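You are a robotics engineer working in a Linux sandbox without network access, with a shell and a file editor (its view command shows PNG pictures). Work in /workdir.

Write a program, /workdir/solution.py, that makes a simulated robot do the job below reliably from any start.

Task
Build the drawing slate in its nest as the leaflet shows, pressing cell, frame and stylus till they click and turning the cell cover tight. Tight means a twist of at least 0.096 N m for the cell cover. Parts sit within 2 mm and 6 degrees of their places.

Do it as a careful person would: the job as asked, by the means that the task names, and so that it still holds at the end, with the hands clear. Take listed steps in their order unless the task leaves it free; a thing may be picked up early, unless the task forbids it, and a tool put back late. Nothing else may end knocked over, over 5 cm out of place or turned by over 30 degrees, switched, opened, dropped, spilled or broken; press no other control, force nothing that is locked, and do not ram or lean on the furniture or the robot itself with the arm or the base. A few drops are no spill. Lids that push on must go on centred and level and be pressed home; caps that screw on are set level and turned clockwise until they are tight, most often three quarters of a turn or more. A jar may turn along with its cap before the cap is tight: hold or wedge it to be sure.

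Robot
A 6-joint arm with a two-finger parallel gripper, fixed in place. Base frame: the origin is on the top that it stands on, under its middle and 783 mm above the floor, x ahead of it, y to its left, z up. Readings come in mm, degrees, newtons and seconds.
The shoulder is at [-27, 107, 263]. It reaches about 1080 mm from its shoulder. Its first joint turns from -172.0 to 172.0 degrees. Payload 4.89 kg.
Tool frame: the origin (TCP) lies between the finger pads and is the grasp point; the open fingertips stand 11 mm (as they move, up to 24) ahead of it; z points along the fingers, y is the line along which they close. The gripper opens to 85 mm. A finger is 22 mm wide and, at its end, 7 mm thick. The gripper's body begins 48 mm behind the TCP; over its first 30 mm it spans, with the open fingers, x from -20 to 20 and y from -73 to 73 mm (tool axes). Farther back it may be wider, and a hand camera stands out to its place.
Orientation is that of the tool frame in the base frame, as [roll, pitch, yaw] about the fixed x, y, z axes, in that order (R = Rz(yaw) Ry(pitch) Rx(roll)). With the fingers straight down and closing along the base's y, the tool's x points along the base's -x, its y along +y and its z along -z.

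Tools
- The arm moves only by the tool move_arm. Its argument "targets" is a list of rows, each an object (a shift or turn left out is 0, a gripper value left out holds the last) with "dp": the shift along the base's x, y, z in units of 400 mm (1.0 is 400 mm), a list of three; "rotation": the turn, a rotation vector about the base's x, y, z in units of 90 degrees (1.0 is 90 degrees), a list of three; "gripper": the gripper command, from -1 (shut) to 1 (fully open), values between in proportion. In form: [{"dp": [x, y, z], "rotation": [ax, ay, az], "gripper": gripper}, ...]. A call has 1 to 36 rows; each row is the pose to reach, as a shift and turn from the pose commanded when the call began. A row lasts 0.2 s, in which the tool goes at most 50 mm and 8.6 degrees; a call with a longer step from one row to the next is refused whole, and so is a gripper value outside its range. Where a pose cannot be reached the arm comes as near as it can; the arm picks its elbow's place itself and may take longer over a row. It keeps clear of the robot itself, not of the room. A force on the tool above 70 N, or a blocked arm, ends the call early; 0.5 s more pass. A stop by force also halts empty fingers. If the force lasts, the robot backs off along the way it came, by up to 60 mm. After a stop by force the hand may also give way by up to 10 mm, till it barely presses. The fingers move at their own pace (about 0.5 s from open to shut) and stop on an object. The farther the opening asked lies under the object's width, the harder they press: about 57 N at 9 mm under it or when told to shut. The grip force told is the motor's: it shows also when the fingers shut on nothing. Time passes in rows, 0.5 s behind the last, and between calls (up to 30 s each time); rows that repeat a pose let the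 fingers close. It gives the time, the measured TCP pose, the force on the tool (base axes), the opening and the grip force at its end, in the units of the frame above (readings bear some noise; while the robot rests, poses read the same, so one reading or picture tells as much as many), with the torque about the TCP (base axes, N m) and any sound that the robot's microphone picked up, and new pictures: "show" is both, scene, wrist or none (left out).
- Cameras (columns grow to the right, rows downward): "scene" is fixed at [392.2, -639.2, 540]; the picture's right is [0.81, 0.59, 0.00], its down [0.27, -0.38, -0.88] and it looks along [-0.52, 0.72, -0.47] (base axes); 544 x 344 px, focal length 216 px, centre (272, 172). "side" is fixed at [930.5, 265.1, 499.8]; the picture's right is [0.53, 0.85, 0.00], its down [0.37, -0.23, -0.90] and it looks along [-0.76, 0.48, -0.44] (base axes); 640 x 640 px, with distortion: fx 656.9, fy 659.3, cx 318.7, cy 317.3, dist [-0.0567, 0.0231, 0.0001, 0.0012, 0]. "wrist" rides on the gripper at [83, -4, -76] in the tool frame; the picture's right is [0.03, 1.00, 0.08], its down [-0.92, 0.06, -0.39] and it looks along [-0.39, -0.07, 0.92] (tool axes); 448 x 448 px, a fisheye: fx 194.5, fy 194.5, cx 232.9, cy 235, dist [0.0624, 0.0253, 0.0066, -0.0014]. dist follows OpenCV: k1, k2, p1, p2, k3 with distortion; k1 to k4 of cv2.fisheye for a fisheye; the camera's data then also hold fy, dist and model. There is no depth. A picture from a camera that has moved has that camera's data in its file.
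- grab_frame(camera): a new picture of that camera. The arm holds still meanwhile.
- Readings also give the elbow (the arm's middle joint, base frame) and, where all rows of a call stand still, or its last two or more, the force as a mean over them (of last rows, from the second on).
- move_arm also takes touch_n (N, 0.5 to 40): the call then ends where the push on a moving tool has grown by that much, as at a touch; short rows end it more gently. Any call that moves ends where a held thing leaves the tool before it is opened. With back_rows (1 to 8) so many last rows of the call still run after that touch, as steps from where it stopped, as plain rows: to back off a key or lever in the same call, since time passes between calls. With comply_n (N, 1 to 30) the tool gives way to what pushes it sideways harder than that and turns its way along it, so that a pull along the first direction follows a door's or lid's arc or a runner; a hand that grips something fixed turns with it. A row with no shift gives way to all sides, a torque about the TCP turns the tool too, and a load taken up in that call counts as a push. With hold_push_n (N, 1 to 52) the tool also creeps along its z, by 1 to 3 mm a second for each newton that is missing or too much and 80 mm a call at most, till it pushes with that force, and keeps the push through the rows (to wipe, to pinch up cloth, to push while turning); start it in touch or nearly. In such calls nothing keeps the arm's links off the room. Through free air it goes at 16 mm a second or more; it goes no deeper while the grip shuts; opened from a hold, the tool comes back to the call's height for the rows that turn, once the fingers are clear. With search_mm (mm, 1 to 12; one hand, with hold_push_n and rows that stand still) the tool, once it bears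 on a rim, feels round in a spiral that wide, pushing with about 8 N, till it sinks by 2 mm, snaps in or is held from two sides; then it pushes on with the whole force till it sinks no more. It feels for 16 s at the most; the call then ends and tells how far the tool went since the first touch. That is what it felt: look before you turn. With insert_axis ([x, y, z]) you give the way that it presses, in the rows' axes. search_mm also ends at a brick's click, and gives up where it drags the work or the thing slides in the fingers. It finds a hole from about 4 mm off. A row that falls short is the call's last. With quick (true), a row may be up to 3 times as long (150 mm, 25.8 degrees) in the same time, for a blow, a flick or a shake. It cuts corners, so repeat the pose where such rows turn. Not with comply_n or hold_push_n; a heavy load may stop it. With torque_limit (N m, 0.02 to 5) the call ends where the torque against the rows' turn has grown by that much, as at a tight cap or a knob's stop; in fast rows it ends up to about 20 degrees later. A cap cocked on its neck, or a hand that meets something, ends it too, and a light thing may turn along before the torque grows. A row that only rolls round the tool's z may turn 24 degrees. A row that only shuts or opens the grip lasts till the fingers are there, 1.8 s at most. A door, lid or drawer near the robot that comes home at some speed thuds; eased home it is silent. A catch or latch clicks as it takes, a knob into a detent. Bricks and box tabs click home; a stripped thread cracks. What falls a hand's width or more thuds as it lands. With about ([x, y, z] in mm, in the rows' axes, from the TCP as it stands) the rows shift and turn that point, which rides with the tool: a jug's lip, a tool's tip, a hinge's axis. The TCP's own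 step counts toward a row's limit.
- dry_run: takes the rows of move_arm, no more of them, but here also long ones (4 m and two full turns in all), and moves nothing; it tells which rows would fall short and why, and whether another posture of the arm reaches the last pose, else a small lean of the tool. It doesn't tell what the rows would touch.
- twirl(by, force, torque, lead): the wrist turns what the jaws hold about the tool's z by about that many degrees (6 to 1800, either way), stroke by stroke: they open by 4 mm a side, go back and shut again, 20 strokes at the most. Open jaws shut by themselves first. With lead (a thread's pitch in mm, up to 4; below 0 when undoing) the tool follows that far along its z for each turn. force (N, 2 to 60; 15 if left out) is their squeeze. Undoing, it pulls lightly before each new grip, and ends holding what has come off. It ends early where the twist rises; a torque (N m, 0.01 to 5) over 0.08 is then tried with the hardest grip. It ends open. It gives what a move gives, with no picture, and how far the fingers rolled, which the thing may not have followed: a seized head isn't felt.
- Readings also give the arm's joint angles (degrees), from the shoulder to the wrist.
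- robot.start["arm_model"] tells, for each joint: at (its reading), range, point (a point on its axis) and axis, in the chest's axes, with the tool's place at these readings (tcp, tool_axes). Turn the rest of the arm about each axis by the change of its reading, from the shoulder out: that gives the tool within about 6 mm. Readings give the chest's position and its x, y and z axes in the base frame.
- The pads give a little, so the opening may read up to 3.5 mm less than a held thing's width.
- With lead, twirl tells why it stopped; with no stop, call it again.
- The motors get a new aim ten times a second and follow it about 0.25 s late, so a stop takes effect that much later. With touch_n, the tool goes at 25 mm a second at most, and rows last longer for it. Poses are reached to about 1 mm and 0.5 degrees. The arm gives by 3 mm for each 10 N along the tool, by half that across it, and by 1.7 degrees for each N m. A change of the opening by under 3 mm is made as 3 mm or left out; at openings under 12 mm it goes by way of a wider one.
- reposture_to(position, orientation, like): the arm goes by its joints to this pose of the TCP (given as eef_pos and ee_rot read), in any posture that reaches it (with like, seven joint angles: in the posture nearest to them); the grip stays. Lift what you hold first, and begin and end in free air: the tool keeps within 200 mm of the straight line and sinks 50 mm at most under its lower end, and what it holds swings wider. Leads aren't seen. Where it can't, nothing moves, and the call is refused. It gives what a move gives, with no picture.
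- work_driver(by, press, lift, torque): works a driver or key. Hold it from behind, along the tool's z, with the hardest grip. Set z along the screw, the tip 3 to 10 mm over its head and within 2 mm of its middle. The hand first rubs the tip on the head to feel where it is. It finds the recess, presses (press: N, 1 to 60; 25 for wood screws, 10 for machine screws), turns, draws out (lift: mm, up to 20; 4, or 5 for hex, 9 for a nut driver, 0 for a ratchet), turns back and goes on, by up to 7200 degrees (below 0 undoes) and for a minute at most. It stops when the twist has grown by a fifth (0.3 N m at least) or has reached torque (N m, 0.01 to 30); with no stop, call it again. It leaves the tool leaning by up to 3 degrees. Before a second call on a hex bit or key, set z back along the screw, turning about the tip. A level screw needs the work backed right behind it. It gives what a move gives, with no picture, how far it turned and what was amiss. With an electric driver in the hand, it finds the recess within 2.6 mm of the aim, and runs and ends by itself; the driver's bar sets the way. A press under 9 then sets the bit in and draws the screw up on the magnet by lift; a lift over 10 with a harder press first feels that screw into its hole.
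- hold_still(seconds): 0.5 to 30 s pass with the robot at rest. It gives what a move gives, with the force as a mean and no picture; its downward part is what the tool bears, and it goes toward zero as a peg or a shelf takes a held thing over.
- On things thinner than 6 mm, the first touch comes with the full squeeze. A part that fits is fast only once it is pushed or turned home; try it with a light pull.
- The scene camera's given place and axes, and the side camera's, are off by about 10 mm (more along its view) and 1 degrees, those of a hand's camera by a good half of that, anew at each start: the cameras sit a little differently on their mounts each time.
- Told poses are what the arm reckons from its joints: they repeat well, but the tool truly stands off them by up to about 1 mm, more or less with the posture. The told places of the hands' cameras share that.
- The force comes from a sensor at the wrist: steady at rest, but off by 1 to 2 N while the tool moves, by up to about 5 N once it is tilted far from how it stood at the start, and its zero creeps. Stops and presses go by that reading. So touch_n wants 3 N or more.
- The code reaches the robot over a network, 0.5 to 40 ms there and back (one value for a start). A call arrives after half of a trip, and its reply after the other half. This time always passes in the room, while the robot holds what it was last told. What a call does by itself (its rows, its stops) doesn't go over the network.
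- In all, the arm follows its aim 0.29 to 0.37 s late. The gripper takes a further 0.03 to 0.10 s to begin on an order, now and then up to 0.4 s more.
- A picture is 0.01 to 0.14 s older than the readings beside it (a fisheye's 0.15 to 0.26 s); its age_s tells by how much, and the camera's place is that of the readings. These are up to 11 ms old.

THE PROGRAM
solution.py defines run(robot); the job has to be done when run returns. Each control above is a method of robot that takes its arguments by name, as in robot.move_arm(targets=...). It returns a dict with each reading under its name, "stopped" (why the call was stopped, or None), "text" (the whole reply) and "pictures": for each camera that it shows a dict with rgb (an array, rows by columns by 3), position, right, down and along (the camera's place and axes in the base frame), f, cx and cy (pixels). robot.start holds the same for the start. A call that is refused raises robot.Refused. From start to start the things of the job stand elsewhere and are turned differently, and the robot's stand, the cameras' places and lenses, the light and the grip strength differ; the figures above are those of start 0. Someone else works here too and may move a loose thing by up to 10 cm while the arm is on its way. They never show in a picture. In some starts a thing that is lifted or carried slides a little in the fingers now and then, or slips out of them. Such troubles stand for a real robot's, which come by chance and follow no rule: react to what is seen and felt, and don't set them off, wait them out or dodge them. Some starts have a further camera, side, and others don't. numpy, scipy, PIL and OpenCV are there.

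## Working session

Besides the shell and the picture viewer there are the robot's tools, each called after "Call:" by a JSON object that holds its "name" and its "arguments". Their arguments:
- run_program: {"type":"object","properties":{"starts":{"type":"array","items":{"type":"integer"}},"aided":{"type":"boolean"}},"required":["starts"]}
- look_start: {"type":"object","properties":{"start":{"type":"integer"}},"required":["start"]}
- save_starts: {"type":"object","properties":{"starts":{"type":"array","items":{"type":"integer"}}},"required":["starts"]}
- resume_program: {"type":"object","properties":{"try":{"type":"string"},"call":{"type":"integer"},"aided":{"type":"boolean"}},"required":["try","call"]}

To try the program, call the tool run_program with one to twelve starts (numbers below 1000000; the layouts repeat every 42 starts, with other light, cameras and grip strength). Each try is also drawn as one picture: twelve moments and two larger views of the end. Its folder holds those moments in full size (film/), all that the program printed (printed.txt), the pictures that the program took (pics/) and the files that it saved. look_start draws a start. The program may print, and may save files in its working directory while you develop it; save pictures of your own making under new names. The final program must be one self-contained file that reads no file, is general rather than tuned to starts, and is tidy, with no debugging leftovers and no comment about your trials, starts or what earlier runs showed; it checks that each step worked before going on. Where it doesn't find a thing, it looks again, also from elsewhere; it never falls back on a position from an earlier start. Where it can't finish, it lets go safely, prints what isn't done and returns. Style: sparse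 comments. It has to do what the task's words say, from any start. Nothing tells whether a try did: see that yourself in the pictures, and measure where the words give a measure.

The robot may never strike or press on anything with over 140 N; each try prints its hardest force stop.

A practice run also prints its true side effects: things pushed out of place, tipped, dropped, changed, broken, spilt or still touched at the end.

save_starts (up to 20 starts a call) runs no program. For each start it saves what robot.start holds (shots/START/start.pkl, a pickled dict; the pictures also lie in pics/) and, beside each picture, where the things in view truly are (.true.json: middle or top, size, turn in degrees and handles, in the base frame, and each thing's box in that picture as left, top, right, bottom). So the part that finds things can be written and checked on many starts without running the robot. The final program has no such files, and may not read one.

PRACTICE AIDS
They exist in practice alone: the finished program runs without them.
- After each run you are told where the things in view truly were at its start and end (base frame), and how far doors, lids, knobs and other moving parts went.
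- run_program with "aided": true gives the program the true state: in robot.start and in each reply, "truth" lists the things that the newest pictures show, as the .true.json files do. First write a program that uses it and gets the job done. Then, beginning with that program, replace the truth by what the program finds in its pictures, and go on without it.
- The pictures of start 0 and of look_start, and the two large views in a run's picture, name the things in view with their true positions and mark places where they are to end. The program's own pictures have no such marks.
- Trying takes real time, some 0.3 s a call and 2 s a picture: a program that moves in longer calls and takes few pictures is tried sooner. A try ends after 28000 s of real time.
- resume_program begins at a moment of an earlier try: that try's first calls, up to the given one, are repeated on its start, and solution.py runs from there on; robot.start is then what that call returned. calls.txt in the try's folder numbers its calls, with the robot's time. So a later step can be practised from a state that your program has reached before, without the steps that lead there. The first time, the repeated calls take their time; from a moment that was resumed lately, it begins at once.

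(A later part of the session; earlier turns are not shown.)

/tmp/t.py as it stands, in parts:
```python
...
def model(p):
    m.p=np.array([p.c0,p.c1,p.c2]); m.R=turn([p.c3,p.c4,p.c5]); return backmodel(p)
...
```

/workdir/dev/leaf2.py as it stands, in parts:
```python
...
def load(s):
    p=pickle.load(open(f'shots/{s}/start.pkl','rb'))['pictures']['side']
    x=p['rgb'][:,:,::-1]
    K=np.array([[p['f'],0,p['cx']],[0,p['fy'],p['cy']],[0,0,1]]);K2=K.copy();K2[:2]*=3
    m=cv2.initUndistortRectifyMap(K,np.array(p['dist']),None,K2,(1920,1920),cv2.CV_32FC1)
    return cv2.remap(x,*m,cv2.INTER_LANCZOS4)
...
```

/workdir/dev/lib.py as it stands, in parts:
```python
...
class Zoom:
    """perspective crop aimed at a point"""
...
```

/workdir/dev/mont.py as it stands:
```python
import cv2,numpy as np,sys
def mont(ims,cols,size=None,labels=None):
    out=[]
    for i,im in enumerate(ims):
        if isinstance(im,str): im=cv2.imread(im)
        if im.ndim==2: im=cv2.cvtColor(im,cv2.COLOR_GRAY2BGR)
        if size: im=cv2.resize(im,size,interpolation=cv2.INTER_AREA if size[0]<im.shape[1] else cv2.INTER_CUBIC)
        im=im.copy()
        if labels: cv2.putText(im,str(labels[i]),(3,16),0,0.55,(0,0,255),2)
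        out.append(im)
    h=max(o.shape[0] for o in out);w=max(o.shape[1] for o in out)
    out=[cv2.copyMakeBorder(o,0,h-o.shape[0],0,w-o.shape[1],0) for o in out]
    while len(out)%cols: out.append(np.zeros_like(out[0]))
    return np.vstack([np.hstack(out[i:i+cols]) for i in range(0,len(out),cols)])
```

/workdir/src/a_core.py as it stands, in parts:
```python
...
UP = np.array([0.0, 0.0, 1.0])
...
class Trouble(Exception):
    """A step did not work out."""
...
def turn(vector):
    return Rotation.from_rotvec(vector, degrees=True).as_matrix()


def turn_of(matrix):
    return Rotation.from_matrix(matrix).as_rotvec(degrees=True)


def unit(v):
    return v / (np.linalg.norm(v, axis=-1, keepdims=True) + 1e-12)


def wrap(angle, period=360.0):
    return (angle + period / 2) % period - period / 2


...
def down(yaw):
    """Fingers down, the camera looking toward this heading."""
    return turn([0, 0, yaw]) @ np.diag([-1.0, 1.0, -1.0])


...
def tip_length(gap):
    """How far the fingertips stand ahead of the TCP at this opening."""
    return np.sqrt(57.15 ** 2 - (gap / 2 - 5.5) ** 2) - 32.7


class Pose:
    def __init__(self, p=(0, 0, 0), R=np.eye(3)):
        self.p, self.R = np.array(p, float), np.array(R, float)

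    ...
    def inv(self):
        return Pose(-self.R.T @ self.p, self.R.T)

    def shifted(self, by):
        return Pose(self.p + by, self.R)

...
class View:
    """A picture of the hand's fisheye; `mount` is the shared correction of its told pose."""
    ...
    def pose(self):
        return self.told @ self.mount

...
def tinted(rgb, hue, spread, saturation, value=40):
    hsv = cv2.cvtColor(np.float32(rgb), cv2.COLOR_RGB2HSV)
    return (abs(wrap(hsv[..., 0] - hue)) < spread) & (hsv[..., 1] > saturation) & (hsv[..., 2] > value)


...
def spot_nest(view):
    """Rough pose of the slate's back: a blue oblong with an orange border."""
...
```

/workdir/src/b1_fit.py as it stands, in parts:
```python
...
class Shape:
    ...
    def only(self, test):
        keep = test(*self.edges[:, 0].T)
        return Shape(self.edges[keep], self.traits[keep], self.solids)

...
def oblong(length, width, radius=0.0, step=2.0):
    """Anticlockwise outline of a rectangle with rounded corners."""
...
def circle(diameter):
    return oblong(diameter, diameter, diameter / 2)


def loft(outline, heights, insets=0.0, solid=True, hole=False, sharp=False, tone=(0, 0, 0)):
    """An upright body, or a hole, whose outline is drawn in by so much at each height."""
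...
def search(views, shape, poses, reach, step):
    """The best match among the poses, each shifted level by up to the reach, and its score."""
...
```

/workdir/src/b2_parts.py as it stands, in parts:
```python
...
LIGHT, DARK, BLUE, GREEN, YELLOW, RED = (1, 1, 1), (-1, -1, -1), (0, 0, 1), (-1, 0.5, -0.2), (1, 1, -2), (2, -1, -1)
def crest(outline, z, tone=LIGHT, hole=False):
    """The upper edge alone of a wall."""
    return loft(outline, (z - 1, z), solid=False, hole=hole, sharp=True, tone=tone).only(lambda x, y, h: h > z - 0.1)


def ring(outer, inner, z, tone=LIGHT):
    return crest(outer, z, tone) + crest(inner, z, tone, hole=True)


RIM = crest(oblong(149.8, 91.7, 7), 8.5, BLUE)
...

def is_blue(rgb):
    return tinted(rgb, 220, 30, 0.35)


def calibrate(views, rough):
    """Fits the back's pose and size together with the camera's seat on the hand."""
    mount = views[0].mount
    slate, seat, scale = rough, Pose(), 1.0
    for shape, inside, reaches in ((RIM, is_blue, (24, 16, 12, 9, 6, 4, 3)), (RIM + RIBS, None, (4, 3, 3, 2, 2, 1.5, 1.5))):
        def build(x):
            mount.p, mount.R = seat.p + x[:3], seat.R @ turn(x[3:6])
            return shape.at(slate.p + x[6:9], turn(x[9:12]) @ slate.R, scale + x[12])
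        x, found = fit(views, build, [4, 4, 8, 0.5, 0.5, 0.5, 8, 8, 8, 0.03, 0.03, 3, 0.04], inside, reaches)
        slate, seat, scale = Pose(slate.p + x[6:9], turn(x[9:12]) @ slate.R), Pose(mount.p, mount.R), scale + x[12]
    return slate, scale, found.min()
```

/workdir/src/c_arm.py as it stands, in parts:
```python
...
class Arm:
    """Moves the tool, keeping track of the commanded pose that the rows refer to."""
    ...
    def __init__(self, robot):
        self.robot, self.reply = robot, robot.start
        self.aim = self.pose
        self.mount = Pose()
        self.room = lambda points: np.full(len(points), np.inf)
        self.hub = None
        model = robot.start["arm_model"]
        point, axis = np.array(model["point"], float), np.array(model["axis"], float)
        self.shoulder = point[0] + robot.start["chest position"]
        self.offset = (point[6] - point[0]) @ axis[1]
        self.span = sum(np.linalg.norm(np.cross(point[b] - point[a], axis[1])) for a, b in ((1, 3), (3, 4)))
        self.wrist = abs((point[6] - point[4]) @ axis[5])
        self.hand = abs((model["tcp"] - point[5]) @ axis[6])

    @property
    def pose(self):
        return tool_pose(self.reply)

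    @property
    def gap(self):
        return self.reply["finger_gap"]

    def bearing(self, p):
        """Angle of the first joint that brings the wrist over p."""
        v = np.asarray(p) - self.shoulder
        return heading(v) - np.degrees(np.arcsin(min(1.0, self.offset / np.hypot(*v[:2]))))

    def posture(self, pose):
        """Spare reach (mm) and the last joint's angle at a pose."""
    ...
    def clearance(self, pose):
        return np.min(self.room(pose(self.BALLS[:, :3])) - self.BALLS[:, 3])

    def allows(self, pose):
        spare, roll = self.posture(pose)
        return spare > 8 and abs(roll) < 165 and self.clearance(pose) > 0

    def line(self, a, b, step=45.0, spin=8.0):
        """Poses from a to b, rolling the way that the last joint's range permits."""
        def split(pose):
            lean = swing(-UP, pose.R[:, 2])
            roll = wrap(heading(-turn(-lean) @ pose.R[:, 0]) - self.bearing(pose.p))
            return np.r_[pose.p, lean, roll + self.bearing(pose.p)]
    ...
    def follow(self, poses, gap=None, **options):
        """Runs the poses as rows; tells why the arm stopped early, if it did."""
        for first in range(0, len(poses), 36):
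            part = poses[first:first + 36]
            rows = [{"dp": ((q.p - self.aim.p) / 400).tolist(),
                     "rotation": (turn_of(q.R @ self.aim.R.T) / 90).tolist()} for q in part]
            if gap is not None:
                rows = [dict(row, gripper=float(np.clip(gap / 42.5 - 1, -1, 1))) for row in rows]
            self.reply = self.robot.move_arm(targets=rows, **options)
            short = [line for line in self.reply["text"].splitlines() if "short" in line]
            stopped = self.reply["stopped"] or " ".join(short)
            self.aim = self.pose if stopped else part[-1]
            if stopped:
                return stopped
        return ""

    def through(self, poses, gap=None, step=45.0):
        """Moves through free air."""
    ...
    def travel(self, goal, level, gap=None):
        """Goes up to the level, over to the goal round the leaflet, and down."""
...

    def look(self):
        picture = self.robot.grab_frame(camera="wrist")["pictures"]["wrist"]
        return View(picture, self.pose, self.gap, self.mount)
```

```bash
cd /workdir
python - <<'E'
s=open('src/b2_parts.py').read()
a=s.index("def is_blue")
s=s[:a]+'''LEAFLET = crest(oblong(300, 340, step=4), 2, BLUE).at((150, 170, 0)).only(lambda x, y, z: (x < 100) & (y < 150))


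class Part:
    """A part as it rests on one face.

    period is the turn that leaves it the same, 0 if it is round; a grip is (x, y, tool's yaw, width, cost);
    tip is the fingertips' height over its foot; body is its own frame, if it does not stand upright."""

    def __init__(self, name, size, period, tip, shape, grips=None, colour=None, body=None):
        self.name, self.size, self.period, self.tip = name, np.array(size, float), period, tip
        self.shape, self.colour, self.body = shape, colour, body
        self.grips = np.array(grips if grips is not None else [(0, 0, yaw, size[0], 0) for yaw in range(0, 180, 15)], float)

    def scaled(self, k):
        return Part(self.name, self.size * k, self.period, self.tip * k, self.shape.at(scale=k),
                    self.grips * [k, k, 1, k, 1], self.colour)

    def fallen(self, R):
        size = abs(R) @ self.size
        body = Pose(UP * size[2] / 2 - R[:, 2] * self.size[2] / 2, R)
        return Part(self.name, size, 360, max(1.5, size[2] - 11), self.shape.at(body.p, R),
                    [(0, 0, 0, size[1], 0), (0, 0, 90, size[0], 0)], self.colour, body)


def make_parts():
    stroke = crest(oblong(10, 1.7, step=0.7), 3.3, DARK).only(lambda x, y, z: abs(x) > 1)
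    cell = loft(circle(20), (0, 3.2)) + stroke + stroke.at(R=turn([0, 0, 90]))
    magnet = loft(circle(18), (0, 0.6, 4.4, 5), (0.6, 0, 0, 0.6))
    board = (loft(oblong(30, 62, 1.5), (0, 1.6), tone=GREEN) + ring(circle(24.7), circle(21.5), 3.6, DARK).at((0, 15.5, 0))
             + ring(circle(18.7), circle(16.1), 4.6).at((0, -18.2, 0)))
    screen = crest(oblong(94, 55.7), 4, DARK)
    slider = loft(oblong(14, 7, step=1.2), (0, 15.5, 17), (0, 0, 0.8), tone=RED)
    key = loft(circle(14), (0, 11.2, 12.6), (0, 0, 1.2), tone=(1, 0, -1))
    frame = loft(oblong(150, 91.7, 7, 3), (0, 5.6, 6.6), (0, 0, 1.2), solid=False, tone=YELLOW)
    for hole, x, y in ((oblong(88.5, 50, step=3), -18, 0), (circle(23.7), 53, 15.5), (circle(16.8), 53, -18.2),
                       (oblong(17, 9.4), 16, -37.8)):
        frame += crest(hole, 6.6, YELLOW, hole=True).at((x, y, 0))
    cover = loft(circle(28.2), (3.5, 5.8)) + loft(oblong(25, 4.7, step=1.2), (5.8, 13.6), sharp=True, tone=LIGHT).only(
        lambda x, y, z: z > 13)
    stylus = loft(circle(8), (-47, -37.5, 45, 47), (3.3, 0, 0, 1.3), tone=(-2, 1, 1)).at((0, 0, 4), turn([0, 90, 0]))
    rails = [(x, y, 0, 20.9, abs(x) / 10) for x, y in ((0, -35.4), (-20, -35.4), (-40, -35.4), (-6, 35.4), (-28, 35.4))]
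    return [Part("magnet", (18, 18, 5), 0, 1.8, magnet),
            Part("board", (30, 62, 4.6), 360, -1.5, board, [(-2, 0, 0, 62, 0)]),
            Part("cell", (20, 20, 3.2), 0, 0.9, cell),
            Part("slider", (14, 7, 17), 180, 10.5, slider, [(0, 0, 0, 7, 0), (0, 0, 90, 14, 6)], is_red),
            Part("key", (14, 14, 12.6), 0, 5, key, colour=is_orange),
            Part("screen", (96, 58, 4), 180, -0.5, screen, [(x, 0, 0, 58, abs(x) / 3) for x in (0, -15, 8)]),
            Part("frame", (150, 92, 13), 360, 3, frame, rails + [(-68.6, 0, 90, 12.8, 12)], is_yellow),
            Part("cover", (28, 28, 13.6), 0, 7.3, cover, [(0, 0, 0, 4.7, 0), (0, 0, 90, 25, 8)]),
            Part("stylus", (94, 8, 8), 360, 1.5, stylus, [(x, 0, 0, 8, abs(x) / 4) for x in (0, -12, 12)], is_teal)]


def is_red(rgb):
    return tinted(rgb, 355, 20, 0.5)


def is_orange(rgb):
    return tinted(rgb, 32, 20, 0.45)


def is_yellow(rgb):
    return tinted(rgb, 55, 18, 0.3)


def is_teal(rgb):
    return tinted(rgb, 182, 22, 0.5, 90)


'''+s[a:]
s=s.replace('''def calibrate(views, rough):''','''def calibrate(views, rough, level_known=False):''').replace("[4, 4, 8, 0.5, 0.5, 0.5, 8, 8, 8, 0.03, 0.03, 3, 0.04], inside, reaches)","spread, inside, reaches)")
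s=s.replace("    slate, seat, scale = rough, Pose(), 1.0\n","    slate, seat, scale = rough, Pose(mount.p, mount.R), 1.0\n    spread = [4, 4, 8, 0.5, 0.5, 0.5, 8, 8, 0 if level_known else 8, 0.03, 0.03, 3, 0.04]\n")
s+='''def refine(views, shape, pose, spread, inside=None, reaches=(4, 3, 2, 1.5)):
    """Fits a pose; spread is how far it may be out sideways, upward, in tilt and in yaw."""
    def moved(x):
        return Pose(pose.p + x[:3], pose.R @ turn(x[3:]))

    def build(x):
        return shape.at(moved(x).p, moved(x).R)
    x, found = fit(views, build, np.repeat(spread, (2, 1, 2, 1)), inside, reaches)
    return moved(x), found


'''
open('src/b2_parts.py','w').write(s)

s=open('src/c_arm.py').read()
a=s.index("    BALLS ="); b=s.index("    def __init__")
s=s[:a]+s[b:]
s=s.replace('''        self.hand = abs((model["tcp"] - point[5]) @ axis[6])
''','''        self.hand = abs((model["tcp"] - point[5]) @ axis[6])
        camera = robot.start["pictures"]["wrist"]
        self.eye = self.pose.inv()(camera["position"])
        housing = self.pose.inv()(camera["position"] - 14 * np.array(camera["along"]))
        self.balls = np.array([[0, 0, z, 39] for z in range(-100, -290, -20)] + [[*housing, 28], [50, 0, -105, 18]]
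                              + [[-50, y, z, 11] for y in (-7, 7) for z in (-85, -97, -108)]
                              + [[0, y, -62, 24] for y in (-45, -15, 15, 45)]
                              + [[0, y, -25, 20] for y in (-22, 22)] + [[0, y, 10, 14] for y in (-9, 9)], float)
        self.sounds = ""
''')
s=s.replace("np.min(self.room(pose(self.BALLS[:, :3])) - self.BALLS[:, 3])","np.min(self.room(pose(self.balls[:, :3])) - self.balls[:, 3]) - 5")
s=s.replace('''    def allows(self, pose):
        spare, roll = self.posture(pose)
        return spare > 8 and abs(roll) < 165 and self.clearance(pose) > 0
''','''    def strain(self, pose):
        """Grows as a pose nears the arm's limits or the leaflet; infinite beyond them."""
        spare, roll = self.posture(pose)
        margins = np.array([spare - 8, 168 - abs(roll), self.clearance(pose) * 2])
        return np.inf if margins.min() < 0 else np.maximum(0, 20 - margins).sum() / 3 + abs(roll) / 60

    def allows(self, pose):
        return self.strain(pose) < np.inf
''')
s=s.replace('''            short = [line for line in self.reply["text"].splitlines() if "short" in line]
''','''            lines = self.reply["text"].splitlines()
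            self.sounds += " ".join(line for line in lines if "click" in line or "crack" in line)
            short = [line for line in lines if "out of reach" in line]
''')
s=s.replace('''    def look(self):''','''    def settle(self, goal):
        """Comes to a pose exactly; the joints ignore tiny steps, so each try starts from a little way off."""
        aim = goal
        for _ in range(4):
            aside = Pose(aim.p + turn([0, 0, self.bearing(aim.p)]) @ [0, 2.5, 4], turn([0, 0, 1.5]) @ aim.R)
            if self.follow(self.line(self.aim, aside, 20) + [aside, aim.shifted(2 * UP), aim, aim]):
                raise Trouble("something is in the way")
            miss, twist = goal.p - self.pose.p, turn_of(goal.R @ self.pose.R.T)
            if np.linalg.norm(miss) < 0.22 and np.linalg.norm(twist) < 0.2:
                break
            aim = Pose(aim.p + miss, turn(twist) @ aim.R)

    def shift(self, by, step=20.0, **options):
        return self.follow(self.line(self.aim, self.aim.shifted(by), step), **options)

    def feel(self, depth, step=1.2):
        """Sinks slowly; tells whether it met something."""
        return bool(self.shift(-depth * UP, step, touch_n=3.5))

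    def jaws(self, gap):
        self.follow([self.aim] * 3, gap)

    def push(self, force, rows=6):
        """Bears down with a force; the commanded pose then lies deeper than the tool by the arm's give."""
        self.follow([self.aim] * rows, hold_push_n=force)
        along = self.aim.R[:, 2]
        self.aim = self.aim.shifted(along * ((self.pose.p - self.aim.p) @ along - 0.29 * (self.reply["ft_force"] @ along)))

    def look(self):''')
open('src/c_arm.py','w').write(s)
E
cat > dev/exp1.py <<'E'
import pickle,time,traceback
def run(robot):
    try: exp(robot)
    except Exception: traceback.print_exc()
    pickle.dump(dict(L=L),open('log.pkl','wb')); open('log.txt','w').write('\n'.join(TXT))
L=[];TXT=[]
def exp(robot):
    np.set_printoptions(suppress=True,precision=2)
    arm=Arm(robot)
    def log(*a): TXT.append(' '.join(str(x) for x in a))
    def shot(tag):
        r=robot.grab_frame(camera='wrist'); pic=r['pictures']['wrist']
        L.append(dict(tag=tag,pic=pic,p=arm.pose.p,R=arm.pose.R,gap=arm.gap,truth=r['truth'],mount=(arm.mount.p.copy(),arm.mount.R.copy())))
        return View(pic,arm.pose,arm.gap,arm.mount)
    b0=arm.bearing(arm.pose.p); S=None
    for d in (0,45,-45):
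        b=b0+d; Z=turn([0,0,b])
        arm.travel(Pose(np.r_[arm.shoulder[:2],0]+Z@[560,arm.offset,330],down(b)@turn([0,-15,0])),330)
        S=spot_nest(shot('search'))
        if S: break
    def room(P):
        q=S.inv()(P)
        return np.max([95-q[:,0],(-110+.5*q[:,2]-q[:,1])*.89,q[:,2]-285],0)
    arm.room=room; arm.hub=S([-100,-140,0]); eye=arm.eye
    def at(c,h,yaw):
        R=down(S.yaw+yaw); p=S([c[0],c[1],0])-R@eye; p[2]=S.p[2]+h
        return Pose(p,R)
    arm.travel(at((-40,-10),120,0),120); C=[shot('nest')]; S=spot_nest(C[0]) or S
    for c,h,yaw in (((0,30),60,-90),((-60,0),60,0),((0,-30),60,90)):
        arm.travel(at(c,h,yaw),70); C.append(shot('cal'))
    S,k,q=calibrate(C,S); log('cal',S.p,S.yaw,k,q,arm.mount.p,turn_of(arm.mount.R))
    def tipz(): return arm.pose([0,0,tip_length(arm.gap)])[2]
    zs=[]
    for x,y in ((-18,26),(-18,-26),(4,0),(25,0),(-18,58)):
        arm.travel(Pose(S([x*k,y*k,24+20]),down(S.yaw)),S.p[2]+50,0)
        arm.feel(40,1.8); arm.shift(UP*2); arm.feel(4,.5); z1=tipz(); arm.push(3); log('touch',x,y,z1-S.p[2],tipz()-S.p[2],arm.reply['ft_force']); zs.append(tipz()); arm.shift(UP*10)
    dz=zs[0]-2.4*k-S.p[2]; S.p[2]+=dz; arm.mount.p+=C[0].told.R.T@UP*dz
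    for x,yaw in ((0,-70),(40,0),(0,70)):
        arm.travel(Pose(S([x,0,42]),down(S.yaw+yaw)),S.p[2]+42,85); C.append(shot('cal2'))
    S,k,q=calibrate(C,S,True); log('cal',S.p,S.yaw,k,q,arm.mount.p,turn_of(arm.mount.R)); L[0]['S']=(S.p,S.R,k)
    O=[]
    for c,h,yaw in (((-340,30),140,0),((-340,-150),140,0),((-120,-140),130,0),((90,-190),130,-50)):
        q=at(c,h,yaw)
        while not arm.allows(q): q=q.shifted(-S.R[:,0]*10)
        arm.travel(q,130); O.append(shot('over'))
    LF,sc=search(C+O,LEAFLET,[S@Pose([118,-85,-8],turn([0,0,a])) for a in range(-8,9,2)],30,2); log('leaflet',S.inv()(LF.p),sc)
    face=(LF@Pose(R=turn([-28,0,0]))).inv()
    arm.room=lambda P: np.linalg.norm(np.maximum(0,abs(face(P)-[230,2,160])-[230,5,165]),axis=1)
    parts={p.name:p.scaled(k) for p in make_parts()}
    NAMES=dict(magnet='round magnet',cell='coin cell',cover='cell cover',key='erase key',slider='lock slider',stylus='stylus',board='slate circuit board',screen='screen panel',frame='slate frame')
    level=S.p[2]+60
    def guess(name,inslate=False):
        for l in L[::-1]:
            for t in l['truth']:
                if t['name']==NAMES[name] and (abs(S.inv()(t['centre'])[:2])<[70,45]).all()==inslate:
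                    return Pose(t['centre']-UP*parts[name].size[2]/2,turn([0,0,t['yaw']])),t
    def topview(c,h=55):
        o=[]
        for yaw in range(-165,166,15):
            for lean in (0,10,20,30):
                for f in(1,.6):
                    b=arm.bearing(c); R=turn(turn([0,0,b])@[0,-lean,0])@down(b+yaw)
                    q=Pose(np.r_[(c-f*R@eye)[:2],S.p[2]+h],R)
                    o.append((arm.strain(q)+lean+(1-f)*20+np.linalg.norm(turn_of(R@arm.aim.R.T))/60,q))
        return min(o,key=lambda x:x[0])[1]
    def measure(part,W,P,tilt=None):
        tilt=tilt if tilt is not None else 8 if part.name in('frame','stylus') else .3
        if part.colour: P,_=refine(W,part.shape,P,(3,2,tilt,5),part.colour,(14,10,7,4) if tilt>5 else (5,4))
        return refine(W,part.shape,P,(1,1,tilt,3))
    def state(tag): log('  ',tag,'tip',S.inv()(arm.pose([0,0,tip_length(arm.gap)])),'F',arm.reply['ft_force'],'M',arm.reply['moment'],'gap',arm.gap,arm.reply['grasp_force'],arm.reply['stopped'],'|',arm.sounds,'t',arm.reply['time']); arm.sounds=''
    def move(name,goal):
        part=parts[name]; P,t=guess(name)
        arm.travel(topview(P.p,90 if name=='frame' else 55),level,85); W=[shot(name+':top')]; P,t=guess(name)
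        P,q=measure(part,W,P)
        def hold(g,flip,lean):
            R=down(g[2]+flip)@turn([0,lean,0]); return Pose(np.r_[g[:2],part.tip]-R[:,2]*tip_length(g[3]),R)
        def norm(P):
            if name=='stylus':
                x=P.R[:,0]; y=unit(np.cross(UP,x)); return Pose(P([0,0,4*k])-4*k*np.cross(x,y),np.array([x,y,np.cross(x,y)]).T)
            return P
        P=norm(P); o=[]
        for g in part.grips:
            for flip in (0,180):
                for lean in (0,-6,6):
                    H=hold(g,flip,lean); c=arm.strain(P@H)+g[4]+abs(lean)
                    if c<np.inf:
                        for a in range(0,360,part.period or 15):
                            G=goal@Pose(R=turn([0,0,a])); T=G@H
                            o.append((c+arm.strain(T)+(abs(wrap(T.yaw-S.yaw,180))/30 if name=='magnet' else 0),H,G,g[3]))
        c,H,G,w=min(o,key=lambda x:x[0]); log(name,'cost',c,'w',w)
        up=part.size[2]-part.tip+8
        arm.travel((P@H).shifted(UP*up),level,w+10); W.append(shot(name+':pre')); P2,t=guess(name)
        if np.linalg.norm(P2.p-P.p)>8: log('MOVED'); return move(name,goal)
        P,q=measure(part,W,P); P=norm(P); log('  meas',P([0,0,part.size[2]/2])-t['centre'],wrap(P.yaw-t['yaw']),P.tilt,t['tilt'],q,'z',P.p[2]-S.p[2])
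        up-=5; arm.settle((P@H).shifted(UP*up)); hit=arm.feel(up,1.8); log('  at grip',hit,arm.pose.p-(P@H).p); shot(name+':open')
        arm.jaws(max(0,w-5)); state('gripped'); shot(name+':grip')
        H=P.inv()@arm.pose; H=Pose(H.p-H.R[:,1]*((H.p-[0,0,0])@H.R[:,1]-(min(o,key=lambda x:x[0])[1].p@H.R[:,1])),H.R)
        up={'slider':12,'frame':14,'stylus':10}.get(name,8)
        arm.travel((G@H).shifted(UP*(up+4)),level); arm.settle((G@H).shifted(UP*up)); shot(name+':above'); log('  above',(guess(name,True) or [0,0])[1],S.inv()(G.p))
        hit=arm.feel(up+1.5,1); log('  down',hit,(arm.pose.p-(G@H).p)@S.R); state('down'); shot(name+':down')
        return G,H,w
    def verify(name,G,w):
        part=parts[name]
        arm.shift(UP*14); arm.through([arm.aim.shifted(UP*6)],max(w+10,40)); W=[shot(name+':after')]
        arm.travel(topview(G.p,80 if name=='frame' else 55),level,85); W.append(shot(name+':check'))
        P,q=measure(part,W,G,4); D=G.inv()@P; S2,q2=refine(W,RIM,S,(.5,0,0,.5),reaches=(2,1.5))
        log('  CHECK',name,(P.p-G.p)@S.R,turn_of(D.R),q,'slate',(S2.p-S.p)@S.R,S2.yaw-S.yaw)
        for t in L[-1]['truth']:
            if t['name']==NAMES[name]: log('  truth',S.inv()(t['centre'])/k,wrap(t['yaw']-S.yaw),t['tilt'])
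        return P
    def seat(x,y,z): return Pose(np.array([x,y,z])*k)
    def simple(name,goal):
        G,H,w=move(name,goal); arm.jaws(w+5); state('released'); return verify(name,G,w)
    def press(P,gap,yaws,forces):
        q=min((Pose(P+UP*(tip_length(gap)+7),down(S.yaw+a)) for a in yaws),key=arm.strain)
        arm.travel(q,level,gap); arm.settle(q); arm.feel(10,1); state('touch')
        for f in forces:
            arm.push(f); c=arm.sounds; state('push %d'%f)
            if c: log(arm.reply['text'])
        arm.push(3); state('ease')
    for x in (-40,4): simple('magnet',S@seat(x,0,2.4))
    B=simple('board',S@seat(53,0,6.6)); B=Pose(np.r_[B.p[:2],S.p[2]+6.6*k],turn([0,0,B.yaw]))
    simple('cell',B@seat(0,15.5,1.6)); press((B@seat(0,15.5,4.8)).p,0,range(-90,91,15),(4,8,14,20,28,36)); verify('cell',B@seat(0,15.5,1.6),0)
    simple('slider',S@seat(16,-37.8,2.4)); simple('key',B@seat(0,-18.2,1.6)); simple('screen',S@seat(-18,0,9))
    simple('frame',S@seat(0,0,8.5)); press((S@seat(-6,0,15.1)).p,64*k,[0],(4,8,14,20,28,36,44,50)); F=verify('frame',S@seat(0,0,8.5),64)
    F=Pose(np.r_[F.p[:2],S.p[2]+8.5*k],turn([0,0,F.yaw]))
    G,H,w=move('cover',F@seat(53,15.5,3.1)); arm.push(4); state('push')
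    c=(F@seat(53,15.5,3.1)).p; log([a for a in range(-180,180,10) if arm.allows(Pose(arm.aim.p,down(S.yaw+a)))],wrap(arm.aim.yaw+180-S.yaw))
    arm.jaws(w+8); verify('cover',G,w)
    G,H,w=move('stylus',F@seat(-18,36,7.5))
    for f in (4,8,14,20,28): arm.push(f); state('push %d'%f)
    arm.push(3); arm.jaws(w+6); verify('stylus',G,w)
    for x,y,yaw in ((-48,45,-90),(12,45,-90),(0,36,0),(0,10,90)):
        arm.travel(Pose(S([x,y,48]),down(S.yaw+yaw)),level,85); shot('final')
E
cat src/a_core.py src/b*.py src/c_arm.py dev/exp1.py > solution.py; python -c "
import solution; print([ (p.name,len(p.shape.edges)) for p in solution.make_parts()])"
```

```text
[('magnet', 256), ('board', 468), ('cell', 188), ('slider', 140), ('key', 288), ('screen', 150), ('frame', 890), ('cover', 210), ('stylus', 1344)]
```

Call:
{"name": "run_program", "arguments": {"starts": [1], "aided": true}}

```text
start 1: the program ran to its end; ended at 558 s after 367 calls; force stops 0; side effects: none; picture: runs/014_start1/film.png
truly, at the start (base frame, mm): round magnet middle [331.0, 836.0, 6.0], turned -132.0 degrees; round magnet middle [293.0, 744.0, 6.0], turned -123.0 degrees; slate circuit board middle [128.0, 551.0, 6.0], turned 83.0 degrees; erase key middle [246.0, 796.0, -3.0], turned -107.0 degrees; lock slider middle [228.0, 608.0, -2.0], turned -64.0 degrees; screen panel middle [110.0, 448.0, 6.0], turned -112.0 degrees; coin cell middle [259.0, 651.0, 5.0], turned 67.0 degrees; slate frame middle [50.0, 557.0, 7.0], turned -110.0 degrees; cell cover middle [353.0, 747.0, -3.0], turned 25.0 degrees; stylus middle [277.0, 500.0, -6.0], turned 49.0 degrees; front shell middle [-176.0, 604.0, 1.0], turned 79.0 degrees; battery middle [-159.0, 647.0, 0.0], turned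 -99.0 degrees; toy handle number two middle [-171.0, 648.0, -3.0], turned -99.0 degrees; foam tray middle [-532.0, 536.0, 15.0], turned -100.0 degrees; slate parts board middle [82.0, 497.0, -1.0], turned 78.0 degrees; foam tray middle [-486.0, 784.0, 15.0], turned -101.0 degrees
truly, at the end (base frame, mm): round magnet middle [140.0, 721.0, 3.0], turned -118.0 degrees; round magnet middle [149.0, 762.0, 3.0], turned -102.0 degrees; slate circuit board middle [159.0, 806.0, 7.0], turned 77.0 degrees; erase key middle [175.0, 803.0, 12.0], turned -145.0 degrees; lock slider middle [186.0, 765.0, 8.0], turned -103.0 degrees; screen panel middle [144.0, 742.0, 8.0], turned -103.0 degrees; coin cell middle [145.0, 810.0, 8.0], turned 17.0 degrees; slate frame middle [148.0, 758.0, 13.0], turned 77.0 degrees; cell cover middle [146.0, 810.0, 19.0], turned 17.0 degrees; stylus middle [111.0, 750.0, 18.0], turned 77.0 degrees; slate back middle [148.0, 758.0, 4.0], turned 77.0 degrees; small parts board middle [303.0, 769.0, -3.0], turned 71.0 degrees; slate parts board middle [82.0, 497.0, -1.0], turned 78.0 degrees; front shell middle [-135.0, 933.0, 1.0], turned 70.0 degrees; slate leaflet middle [216.0, 1079.0, 129.0], turned 77.0 degrees; toy handle number two middle [-171.0, 648.0, -3.0], turned -99.0 degrees
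```

```bash
cd /workdir
grep -v -E "^  above|released|^(time|eef|ee_rot|joint|elbow|chest|moment|finger|grasp|ft_)" runs/014_start1/log.txt | cut -c1-190
```

```text
cal [147.73 758.01   9.14] 77.1997791077043 0.9356233750248935 0.6801279702154759 [ 5.15  3.44 -7.37] [ 0.04  0.37 -0.52]
touch -18 26 -9.024609109282423 -9.024609109282423 [0.1, -1.1, 2.4]
touch -18 -26 -8.824572274066032 -8.924572274066033 [-0.9, -1.4, 2.7]
touch 4 0 -6.124572274066033 -6.2245722740660305 [-0.7, -0.7, 2.5]
touch 25 0 -3.0244617685290542 -3.0244617685290542 [-0.8, -1.2, 2.6]
touch -18 58 -9.724461768529054 -9.724461768529054 [-0.7, -0.4, 2.1]
cal [147.79 758.23  -2.13] 76.85633394238015 0.937342941194032 0.5687618928944355 [ 5.28 -1.37  2.65] [-0.05  0.28 -0.2 ]
leaflet [109.63 -93.12  -7.98] 0.6718019929149717
magnet cost 0.06824577954676563 w 16.872172941492575
  meas [-0.13  0.59 -0.02] -0.053580081589586825 0.04948642813447745 0 [0.87 0.66] z 5.764746370199385
  at grip False [ 0.34 -0.3  -0.3 ]
   gripped tip [ 117.59 -160.72    7.27] F [-0.7, -0.1, 0.0] M [-0.01, -0.11, 0.02] gap 16.8 26.5 None |  t 123.2
  down True [-0.04  0.05  1.65]
   down tip [-37.84   0.02   5.29] F [-0.5, 0.0, 1.0] M [0.0, -0.08, 0.02] gap 16.8 26.2 stopped in row 10: the force on the tool changed by as much as was asked; the commanded pose now lies
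  CHECK magnet [0.25 0.37 0.83] [ 3.88 -5.21  0.11] [0.74 0.36] slate [-1.16  0.04  0.  ] -0.1967299639436817
  truth [-39.52  -0.69   5.51] 164.14366605761984 0
  truth [  20.45 -154.3     8.88] 160.14366605761984 0
magnet cost 0.15483072941879933 w 16.872172941492575
  meas [-0.12 -0.19 -0.4 ] -0.11254097233830862 0.05296645574183634 0 [0.88 0.88] z 5.385638866547875
  at grip False [-0.9   0.29 -0.32]
   gripped tip [  18.92 -143.59    7.04] F [0.3, -0.4, 0.2] M [0.03, 0.02, 0.0] gap 16.4 31.3 None |  t 157.1
  down True [0.8  0.1  1.53]
   down tip [4.23 0.15 5.24] F [0.0, -0.5, 0.6] M [0.04, 0.0, 0.02] gap 16.4 31.2 stopped in row 10: the force on the tool changed by as much as was asked; the commanded pose now lies on the
  CHECK magnet [-0.55  0.2   1.43] [ 0.86 -6.84  0.06] [0.71 0.66] slate [-0.27  0.23 -0.  ] -0.08176162255156783
  truth [-39.52  -0.69   5.51] 164.14366605761984 0
  truth [ 4.22 -0.34  5.47] 179.14366605761984 0
board cost 6.936524906749542 w 58.11526235402999
  meas [ 0.33  0.54 -0.52] 0.19998364712478178 0.210187596030764 0 [0.67 0.48] z 5.449523818026542
  at grip False [-0.51  0.85  0.03]
   gripped tip [-206.84  -28.23    5.91] F [-0.6, -0.3, 4.8] M [0.04, 0.01, -0.01] gap 58.1 31.6 None |  t 191.0
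  down False [-0.28  0.23  0.51]
   down tip [48.2   0.25  6.92] F [-0.7, -0.2, 2.4] M [-0.01, -0.17, -0.01] gap 58.1 32.0 None |  t 203.0
  CHECK board [-0.32 -0.4  -0.95] [-2.61  0.11 -0.7 ] [0.52 0.45] slate [ 0.05  0.36 -0.  ] 0.013510667112399233
  truth [52.36 -0.05  9.69] -0.8563339423801608 0
cell cost 1.0643095590343494 w 18.74685882388064
  meas [ 0.64 -0.24 -0.22] -0.038793413217149464 0.0790420160167404 0 [0.84 0.7 ] z 5.406902945757919
  at grip False [ 0.14  0.42 -0.04]
   gripped tip [ -78.82 -133.35    6.55] F [-0.6, -0.3, 0.0] M [0.03, -0.1, 0.02] gap 17.8 26.1 None |  t 226.2
  down True [0.32 0.41 1.92]
   down tip [50.   14.12 10.41] F [-0.5, 0.3, 0.3] M [-0.02, -0.08, 0.02] gap 17.8 25.6 stopped in row 10: the force on the tool changed by as much as was asked; the commanded pose now lies 
  CHECK cell [-0.35  0.27  2.56] [ 0.3   0.13 -0.04] [0.78 0.95] slate [ 0.28  0.59 -0.  ] -0.02534391913972911
  truth [52.08 15.23 11.8 ] -60.85633394238015 0
   touch tip [49.95 14.33 12.28] F [-0.5, 0.2, 0.6] M [-0.01, -0.12, 0.01] gap 0.0 44.3 stopped in row 9: the force on the tool changed by as much as was asked; the commanded pose now lies o
   push 4 tip [50.44 14.44 11.98] F [-0.6, -0.2, 3.7] M [-0.05, -0.08, 0.0] gap 0.0 43.5 None |  t 259.2
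   push 8 tip [50.07 14.24 11.68] F [-0.6, 0.3, 7.1] M [-0.04, -0.09, 0.0] gap 0.0 43.3 None |  t 261.1
   push 14 tip [50.63 14.51 10.18] F [-1.1, -1.6, 12.9] M [-0.09, -0.04, 0.02] gap 0.0 44.2 None |  t 262.9
   push 20 tip [50.88 14.56  9.98] F [-1.5, -4.0, 18.8] M [-0.15, -0.04, 0.04] gap 0.0 43.5 None |  t 264.7
   push 28 tip [51.1  14.51  9.78] F [-2.1, -7.5, 26.4] M [-0.2, -0.01, 0.02] gap 0.0 44.0 None |  t 266.6
   push 36 tip [50.98 14.58  9.78] F [-3.0, -11.0, 35.1] M [-0.31, -0.02, 0.02] gap 0.0 43.6 None |  t 268.4
   ease tip [50.18 14.44 10.68] F [-0.3, 1.0, 3.4] M [-0.04, -0.07, 0.02] gap 0.0 43.4 None |  t 270.3
  CHECK cell [-0.31  0.04  1.67] [ 0.1   0.79 28.76] [0.83 0.94] slate [ 0.3   0.59 -0.  ] 0.03884179047220471
  truth [52.32 14.19 10.74] -60.85633394238015 0
slider cost 1.0037195964609569 w 6.561400588358224
  meas [-0.52 -0.22  0.71] 0.8547996871277803 0.5658694877076951 0 [0.83 0.83] z -7.126878190209238
  at grip False [0.36 0.1  0.51]
   gripped tip [-128.42 -112.1     3.52] F [-0.6, -0.1, 0.4] M [0.01, -0.09, 0.0] gap 6.3 52.5 None |  t 293.6
  down False [ 0.02 -0.4   0.16]
   down tip [ 14.83 -35.7   12.77] F [-0.6, -1.0, 2.8] M [0.04, -0.11, 0.01] gap 6.3 52.8 None |  t 306.4
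  CHECK slider [ 3.5  -0.95  0.01] [ 2.93 15.6   0.06] [0.69 0.66] slate [-0.04  0.47 -0.  ] -0.02237822748185181
  truth [ 16.32 -38.04  10.85] 179.14366605761984 0
key cost 0.777393547617416 w 13.122801176716449
  meas [-0.03 -0.11 -0.22] -3.53632645162088 0.22242825319174306 0 [0.89 0.74] z -6.995294730959399
  at grip False [ 0.22  0.09 -0.3 ]
   gripped tip [ 59.12 -87.24  -2.64] F [-0.6, -0.3, -0.4] M [0.03, -0.09, 0.04] gap 12.9 30.9 None |  t 328.3
  down False [-0.08 -0.11  0.42]
   down tip [ 49.25 -17.8   12.37] F [-0.2, -0.4, 2.9] M [-0.1, 0.0, 0.02] gap 12.9 30.3 None |  t 340.2
  CHECK key [ 0.88 -1.2   0.86] [-0.49  5.19  0.69] [0.83 0.85] slate [ 0.16  0.2  -0.  ] -0.003933451107187125
  truth [ 52.58 -19.71  15.05] 138.14366605761984 0
screen cost 0.08255619675327515 w 54.36589058925386
  meas [-0.55  0.64 -0.89] -0.2465560033554084 0.2690700828444195 0 [0.95 0.87] z 5.3666465217181925
  at grip False [-0.42 -0.82  0.06]
   gripped tip [-311.09  -33.05    5.37] F [-0.1, -0.2, 0.1] M [0.02, -0.03, 0.02] gap 54.2 29.4 None |  t 364.3
  down True [-0.19 -0.07  0.05]
   down tip [-18.04  -0.2    8.14] F [-1.2, -0.3, 0.8] M [-0.01, -0.18, 0.02] gap 54.2 30.0 stopped in row 10: the force on the tool changed by as much as was asked; the commanded pose now l
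  CHECK screen [-0.4  -0.33 -0.34] [ 0.14 -0.73 -0.23] [0.96 0.96] slate [-1.04  0.3   0.  ] -0.0025304184587326972
  truth [-18.81  -0.23  10.83] -179.85633394238016 0
frame cost 14.87338799962154 w 11.99798964728361
  meas [0.33 0.2  0.5 ] -0.1361733516454251 3.131725467768125 4 [0.78 0.64] z 2.542060205961589
  at grip False [-0.06  0.21 -0.13]
   gripped tip [-152.89   38.95    3.91] F [-0.6, 0.2, 0.5] M [-0.04, -0.11, 0.01] gap 11.5 28.2 None |  t 399.3
  down True [-0.13  0.4   2.2 ]
   down tip [-64.42   0.29  12.74] F [-0.7, -0.4, 0.7] M [0.1, -0.08, 0.0] gap 11.5 28.2 stopped in row 15: the force on the tool changed by as much as was asked; the commanded pose now lies
  CHECK frame [-0.23  0.26  2.21] [-0.51 -0.35  0.22] [0.44 0.73] slate [-1.01  0.01  0.  ] 0.34055104208137266
  truth [-0.17 -0.25 17.21] 0.1436660576198392 0
   touch tip [-5.32  0.44 16.82] F [-0.6, -0.1, 1.0] M [-0.01, -0.12, 0.01] gap 60.5 0.3 stopped in row 8: the force on the tool changed by as much as was asked; the commanded pose now lies 
   push 4 tip [-4.95  0.24 16.52] F [-0.6, -0.3, 3.9] M [-0.08, -0.17, -0.02] gap 60.5 0.6 None |  t 435.8
   push 8 tip [-4.85  0.27 16.32] F [0.3, -1.0, 8.7] M [-0.07, -0.16, -0.06] gap 60.9 1.7 None |  t 437.6
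   push 14 tip [-4.7   0.19 15.99] F [-0.3, -3.7, 14.6] M [-0.1, -0.15, -0.08] gap 61.2 4.5 None |  t 439.5
   push 20 tip [-4.48  0.5  14.78] F [-0.8, -3.6, 19.0] M [-0.06, 0.03, 0.01] gap 59.5 5.7 None |  t 442.0
   push 28 tip [-4.2  -0.59 14.16] F [-1.0, -5.9, 25.4] M [-0.17, -0.03, -0.02] gap 59.8 9.3 None |  t 444.5
   push 36 tip [-3.73 -0.28 13.34] F [-0.7, -8.8, 36.7] M [-0.18, -0.04, 0.01] gap 62.6 16.4 None |  t 446.9
   push 44 tip [-3.68  0.13 13.42] F [-2.0, -11.7, 44.7] M [-0.24, -0.03, 0.01] gap 63.3 20.6 None |  t 448.8
   push 50 tip [-3.69  0.13 13.2 ] F [-3.1, -14.1, 51.1] M [-0.31, -0.1, 0.01] gap 64.0 24.2 None |  t 450.6
   ease tip [-4.89  0.15 15.43] F [0.0, 0.7, 0.7] M [-0.13, -0.1, 0.03] gap 58.4 0.5 stopped in row 6: the held thing left the tool; the commanded pose is now the measured one |  t 452.4
  CHECK frame [-0.19 -0.49  1.16] [-0.2  -0.11  0.17] [0.73 0.66] slate [-1.08 -0.37  0.  ] 0.1955784454597449
  truth [-0.17 -0.25 16.14] 0.1436660576198392 0
cover cost 1.5103688339782604 w 4.405511823611951
  meas [0.2  0.33 0.75] 1.429420538750918 0.39891703750626917 0 [0.79 0.51] z -6.492997389404328
  at grip False [-0.08 -0.08 -0.37]
   gripped tip [  35.94 -202.51    0.22] F [-0.5, 0.5, -0.2] M [-0.1, -0.09, 0.01] gap 4.9 50.6 None |  t 475.8
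  down True [0.44 0.54 4.83]
   down tip [49.68 14.84 22.09] F [-0.7, -0.6, 0.2] M [0.05, -0.15, 0.01] gap 4.9 50.3 stopped in row 7: the force on the tool changed by as much as was asked; the commanded pose now lies on
   push tip [49.69 14.55 21.99] F [-1.4, 0.2, 3.4] M [0.02, -0.12, 0.0] gap 4.9 51.0 None |  t 489.1
[-170, -160, -150, -140, -100, -90, -80, -70, -60, -50, -40, 10, 20, 30, 40, 80, 90, 100, 110, 120] -59.656333942380186
  CHECK cover [0.32 0.64 4.64] [0.65 3.72 0.3 ] [0.65 0.88] slate [-1.47  0.11  0.  ] -0.08132987647717016
  truth [53.13 15.49 22.47] -59.85633394238015 0
stylus cost 0.07630704425089832 w 7.498743529552256
  meas [ 0.2   0.59 -0.39] 0.16635830372439386 0.571503400599706 0 [0.84 0.55] z -8.005600533301642
  at grip False [-0.35 -0.26  0.11]
   gripped tip [-221.83 -184.19   -6.  ] F [-0.7, -0.1, -0.1] M [-0.02, -0.11, 0.02] gap 7.3 48.5 None |  t 513.4
  down True [0.77 0.33 0.9 ]
   down tip [-16.88  33.72  17.38] F [-0.3, 0.8, 0.7] M [-0.07, 0.0, 0.0] gap 7.3 48.1 stopped in row 12: the force on the tool changed by as much as was asked; the commanded pose now lies o
   push 4 tip [-17.05  33.62  17.28] F [-1.6, 1.6, 4.0] M [-0.13, 0.08, -0.05] gap 7.3 47.7 None |  t 527.8
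   push 8 tip [-16.73  34.    17.08] F [-2.3, 0.9, 8.2] M [-0.2, 0.03, -0.01] gap 7.3 47.8 None |  t 529.7
   push 14 tip [-16.47  33.91  16.98] F [-2.7, -1.5, 14.7] M [-0.23, 0.05, -0.03] gap 7.3 48.0 None |  t 531.5
   push 20 tip [-16.28  33.73  16.48] F [-3.3, -4.7, 21.2] M [-0.2, 0.05, -0.02] gap 7.3 48.0 None |  t 533.4
   push 28 tip [-16.04  34.04  14.98] F [-3.5, -6.4, 26.6] M [-0.21, 0.07, -0.02] gap 7.3 47.3 None |  t 535.2
  CHECK stylus [0.72 0.55 1.02] [ 5.41  0.73 -0.16] [0.62 0.9 ] slate [-0.34 -0.95  0.  ] 0.11017671536710338
  truth [-17.45  36.25  21.44] 0.1436660576198392 2
```

```bash
cd /workdir && ls runs/014_start1; grep -n -i -E "click|sound|heard|snap" runs/014_start1/calls.txt | head; sed -n '150,156p' runs/014_start1/calls.txt | cut -c1-250; grep -m2 "down tip" runs/014_start1/log.txt | cut -c 80-; cat runs/014_start1/printed.txt | cut -c1-400
```

```text
calls.txt
film
film.png
log.pkl
log.txt
pics
printed.txt
solution.py
150 235.6 s grab_frame
151 238.3 s move_arm
152 238.3 s grab_frame
153 239.7 s move_arm
154 240.6 s move_arm
155 241.8 s move_arm
156 241.8 s grab_frame
16.8 26.2 stopped in row 10: the force on the tool changed by as much as was asked; the commanded pose now lies on the row's line, as far along as the tool got |  t 134.9
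.2 stopped in row 10: the force on the tool changed by as much as was asked; the commanded pose now lies on the row's line, as far along as the tool got |  t 168.5
```

```bash
cd /workdir && cat >> dev/lib.py <<'E'
def runlog(r,last=True):
    d=pickle.load(open(glob.glob(f'/workdir/runs/{r}/log.pkl')[0],'rb')); m=Pose(*d['L'][-1]['mount']); V=[]
    for l in d['L']:
        v=View(l['pic'],Pose(l['p'],l['R']),l['gap'],m); v.tag=l['tag']; v.truth=l.get('truth') or []; v.l=l; V.append(v)
    p,R,k=d['L'][0].get('S',(0*UP,np.eye(3),1))
    return V,Pose(p,R),k
E
cat > dev/t.py <<'E'
from geo import *
V,S,k=runlog('014_start1'); ims=[]
for v in V:
    if v.tag.split(':')[-1] in('above','down') and len(ims)<20:
        n=v.tag.split(':')[0]
        ims.append(Zoom(v,v.tool([0,0,tip_length(v.gap)]),dict(frame=170,screen=110,board=90,stylus=80).get(n,50),230).im)
a=mont(ims[2:8]+ims[8:12]+ims[14:],8)
F=[v for v in V if v.tag=='final']
b=mont([Zoom(v,S(c),sz,460).im for v,c,sz in zip(F,([-45,34,16],[50,10,16],[-45,34,16],[0,10,16]),(50,60,50,170))],4)
cv2.imwrite('v/a.png',np.vstack([a,b]))
E
python dev/t.py
```

```text
(no output)
```

View /workdir/v/a.png

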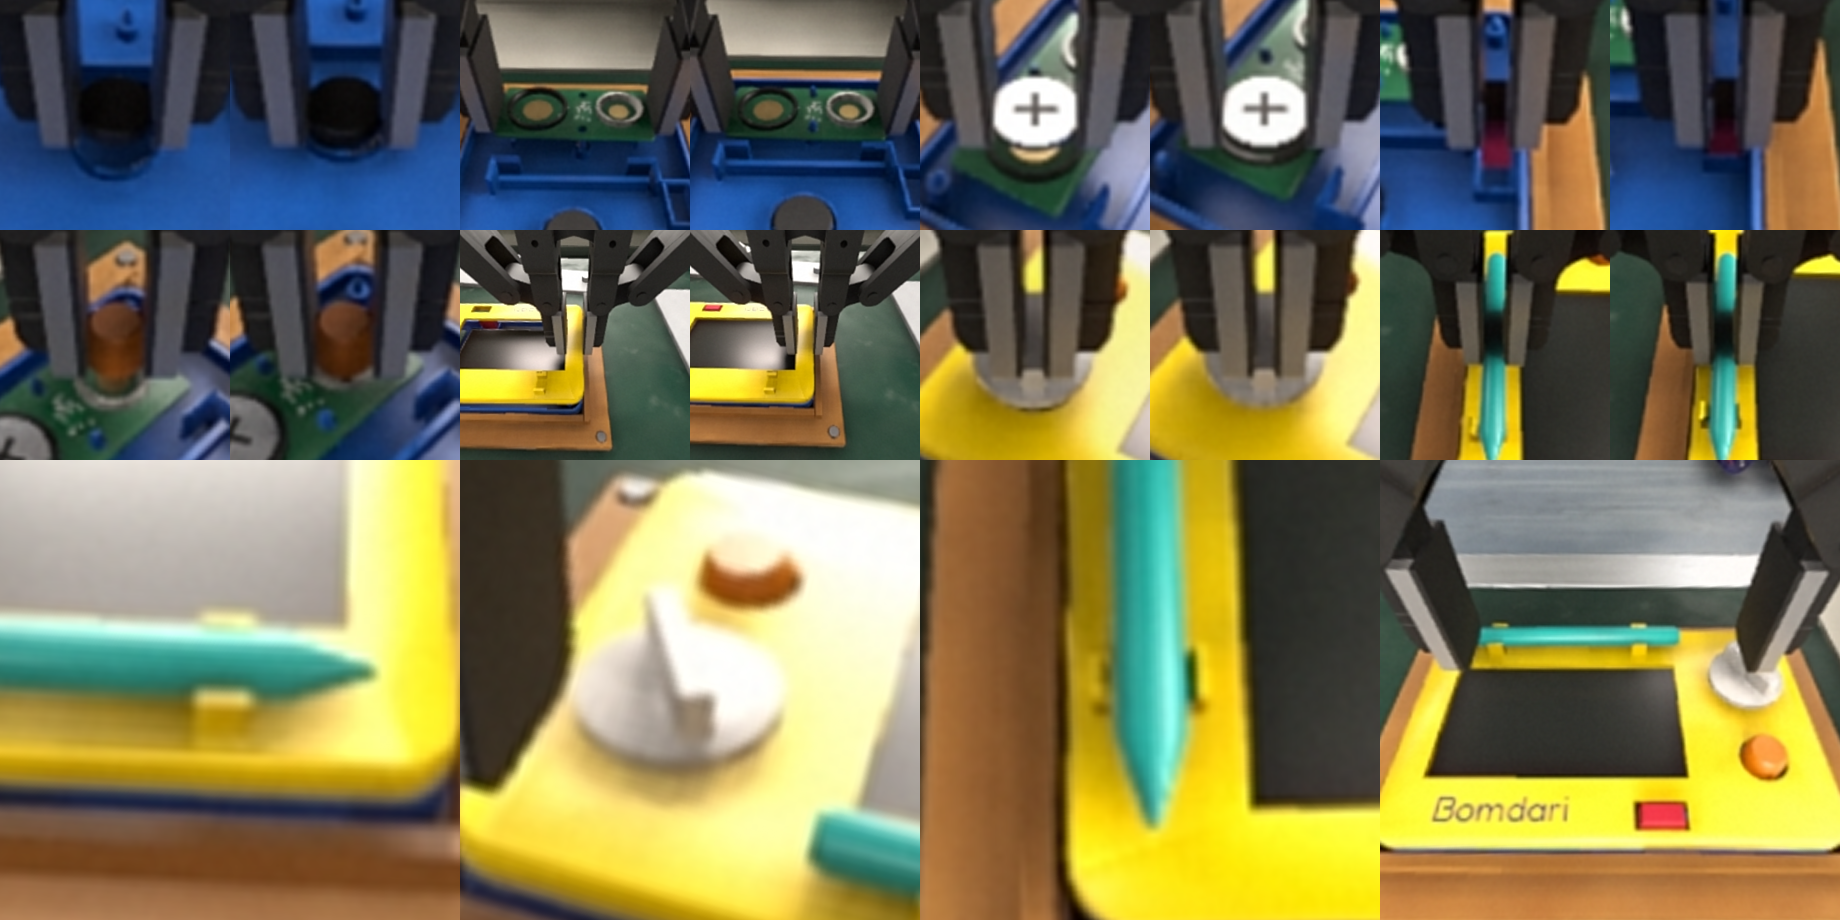

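```bash
cd /workdir && awk '($2>255 && $2<263)|| ($2>484&&$2<492)' runs/014_start1/calls.txt
cat > dev/exp2.py <<'E'
def run(robot):
    p=robot.start; print(sorted(p))
    row=[{}]*6
    for f in (8,14):
        r=robot.move_arm(targets=row,hold_push_n=f)
    print(r['text']); print(sorted(r))
E
cp dev/exp2.py solution.py
```

```text
164 257.4 s move_arm
165 259.2 s move_arm
166 261.1 s move_arm
167 262.9 s move_arm
317 485.3 s move_arm
318 485.3 s grab_frame
319 487.2 s move_arm
320 487.3 s grab_frame
321 489.1 s move_arm
322 491.0 s move_arm
323 491.9 s move_arm
```

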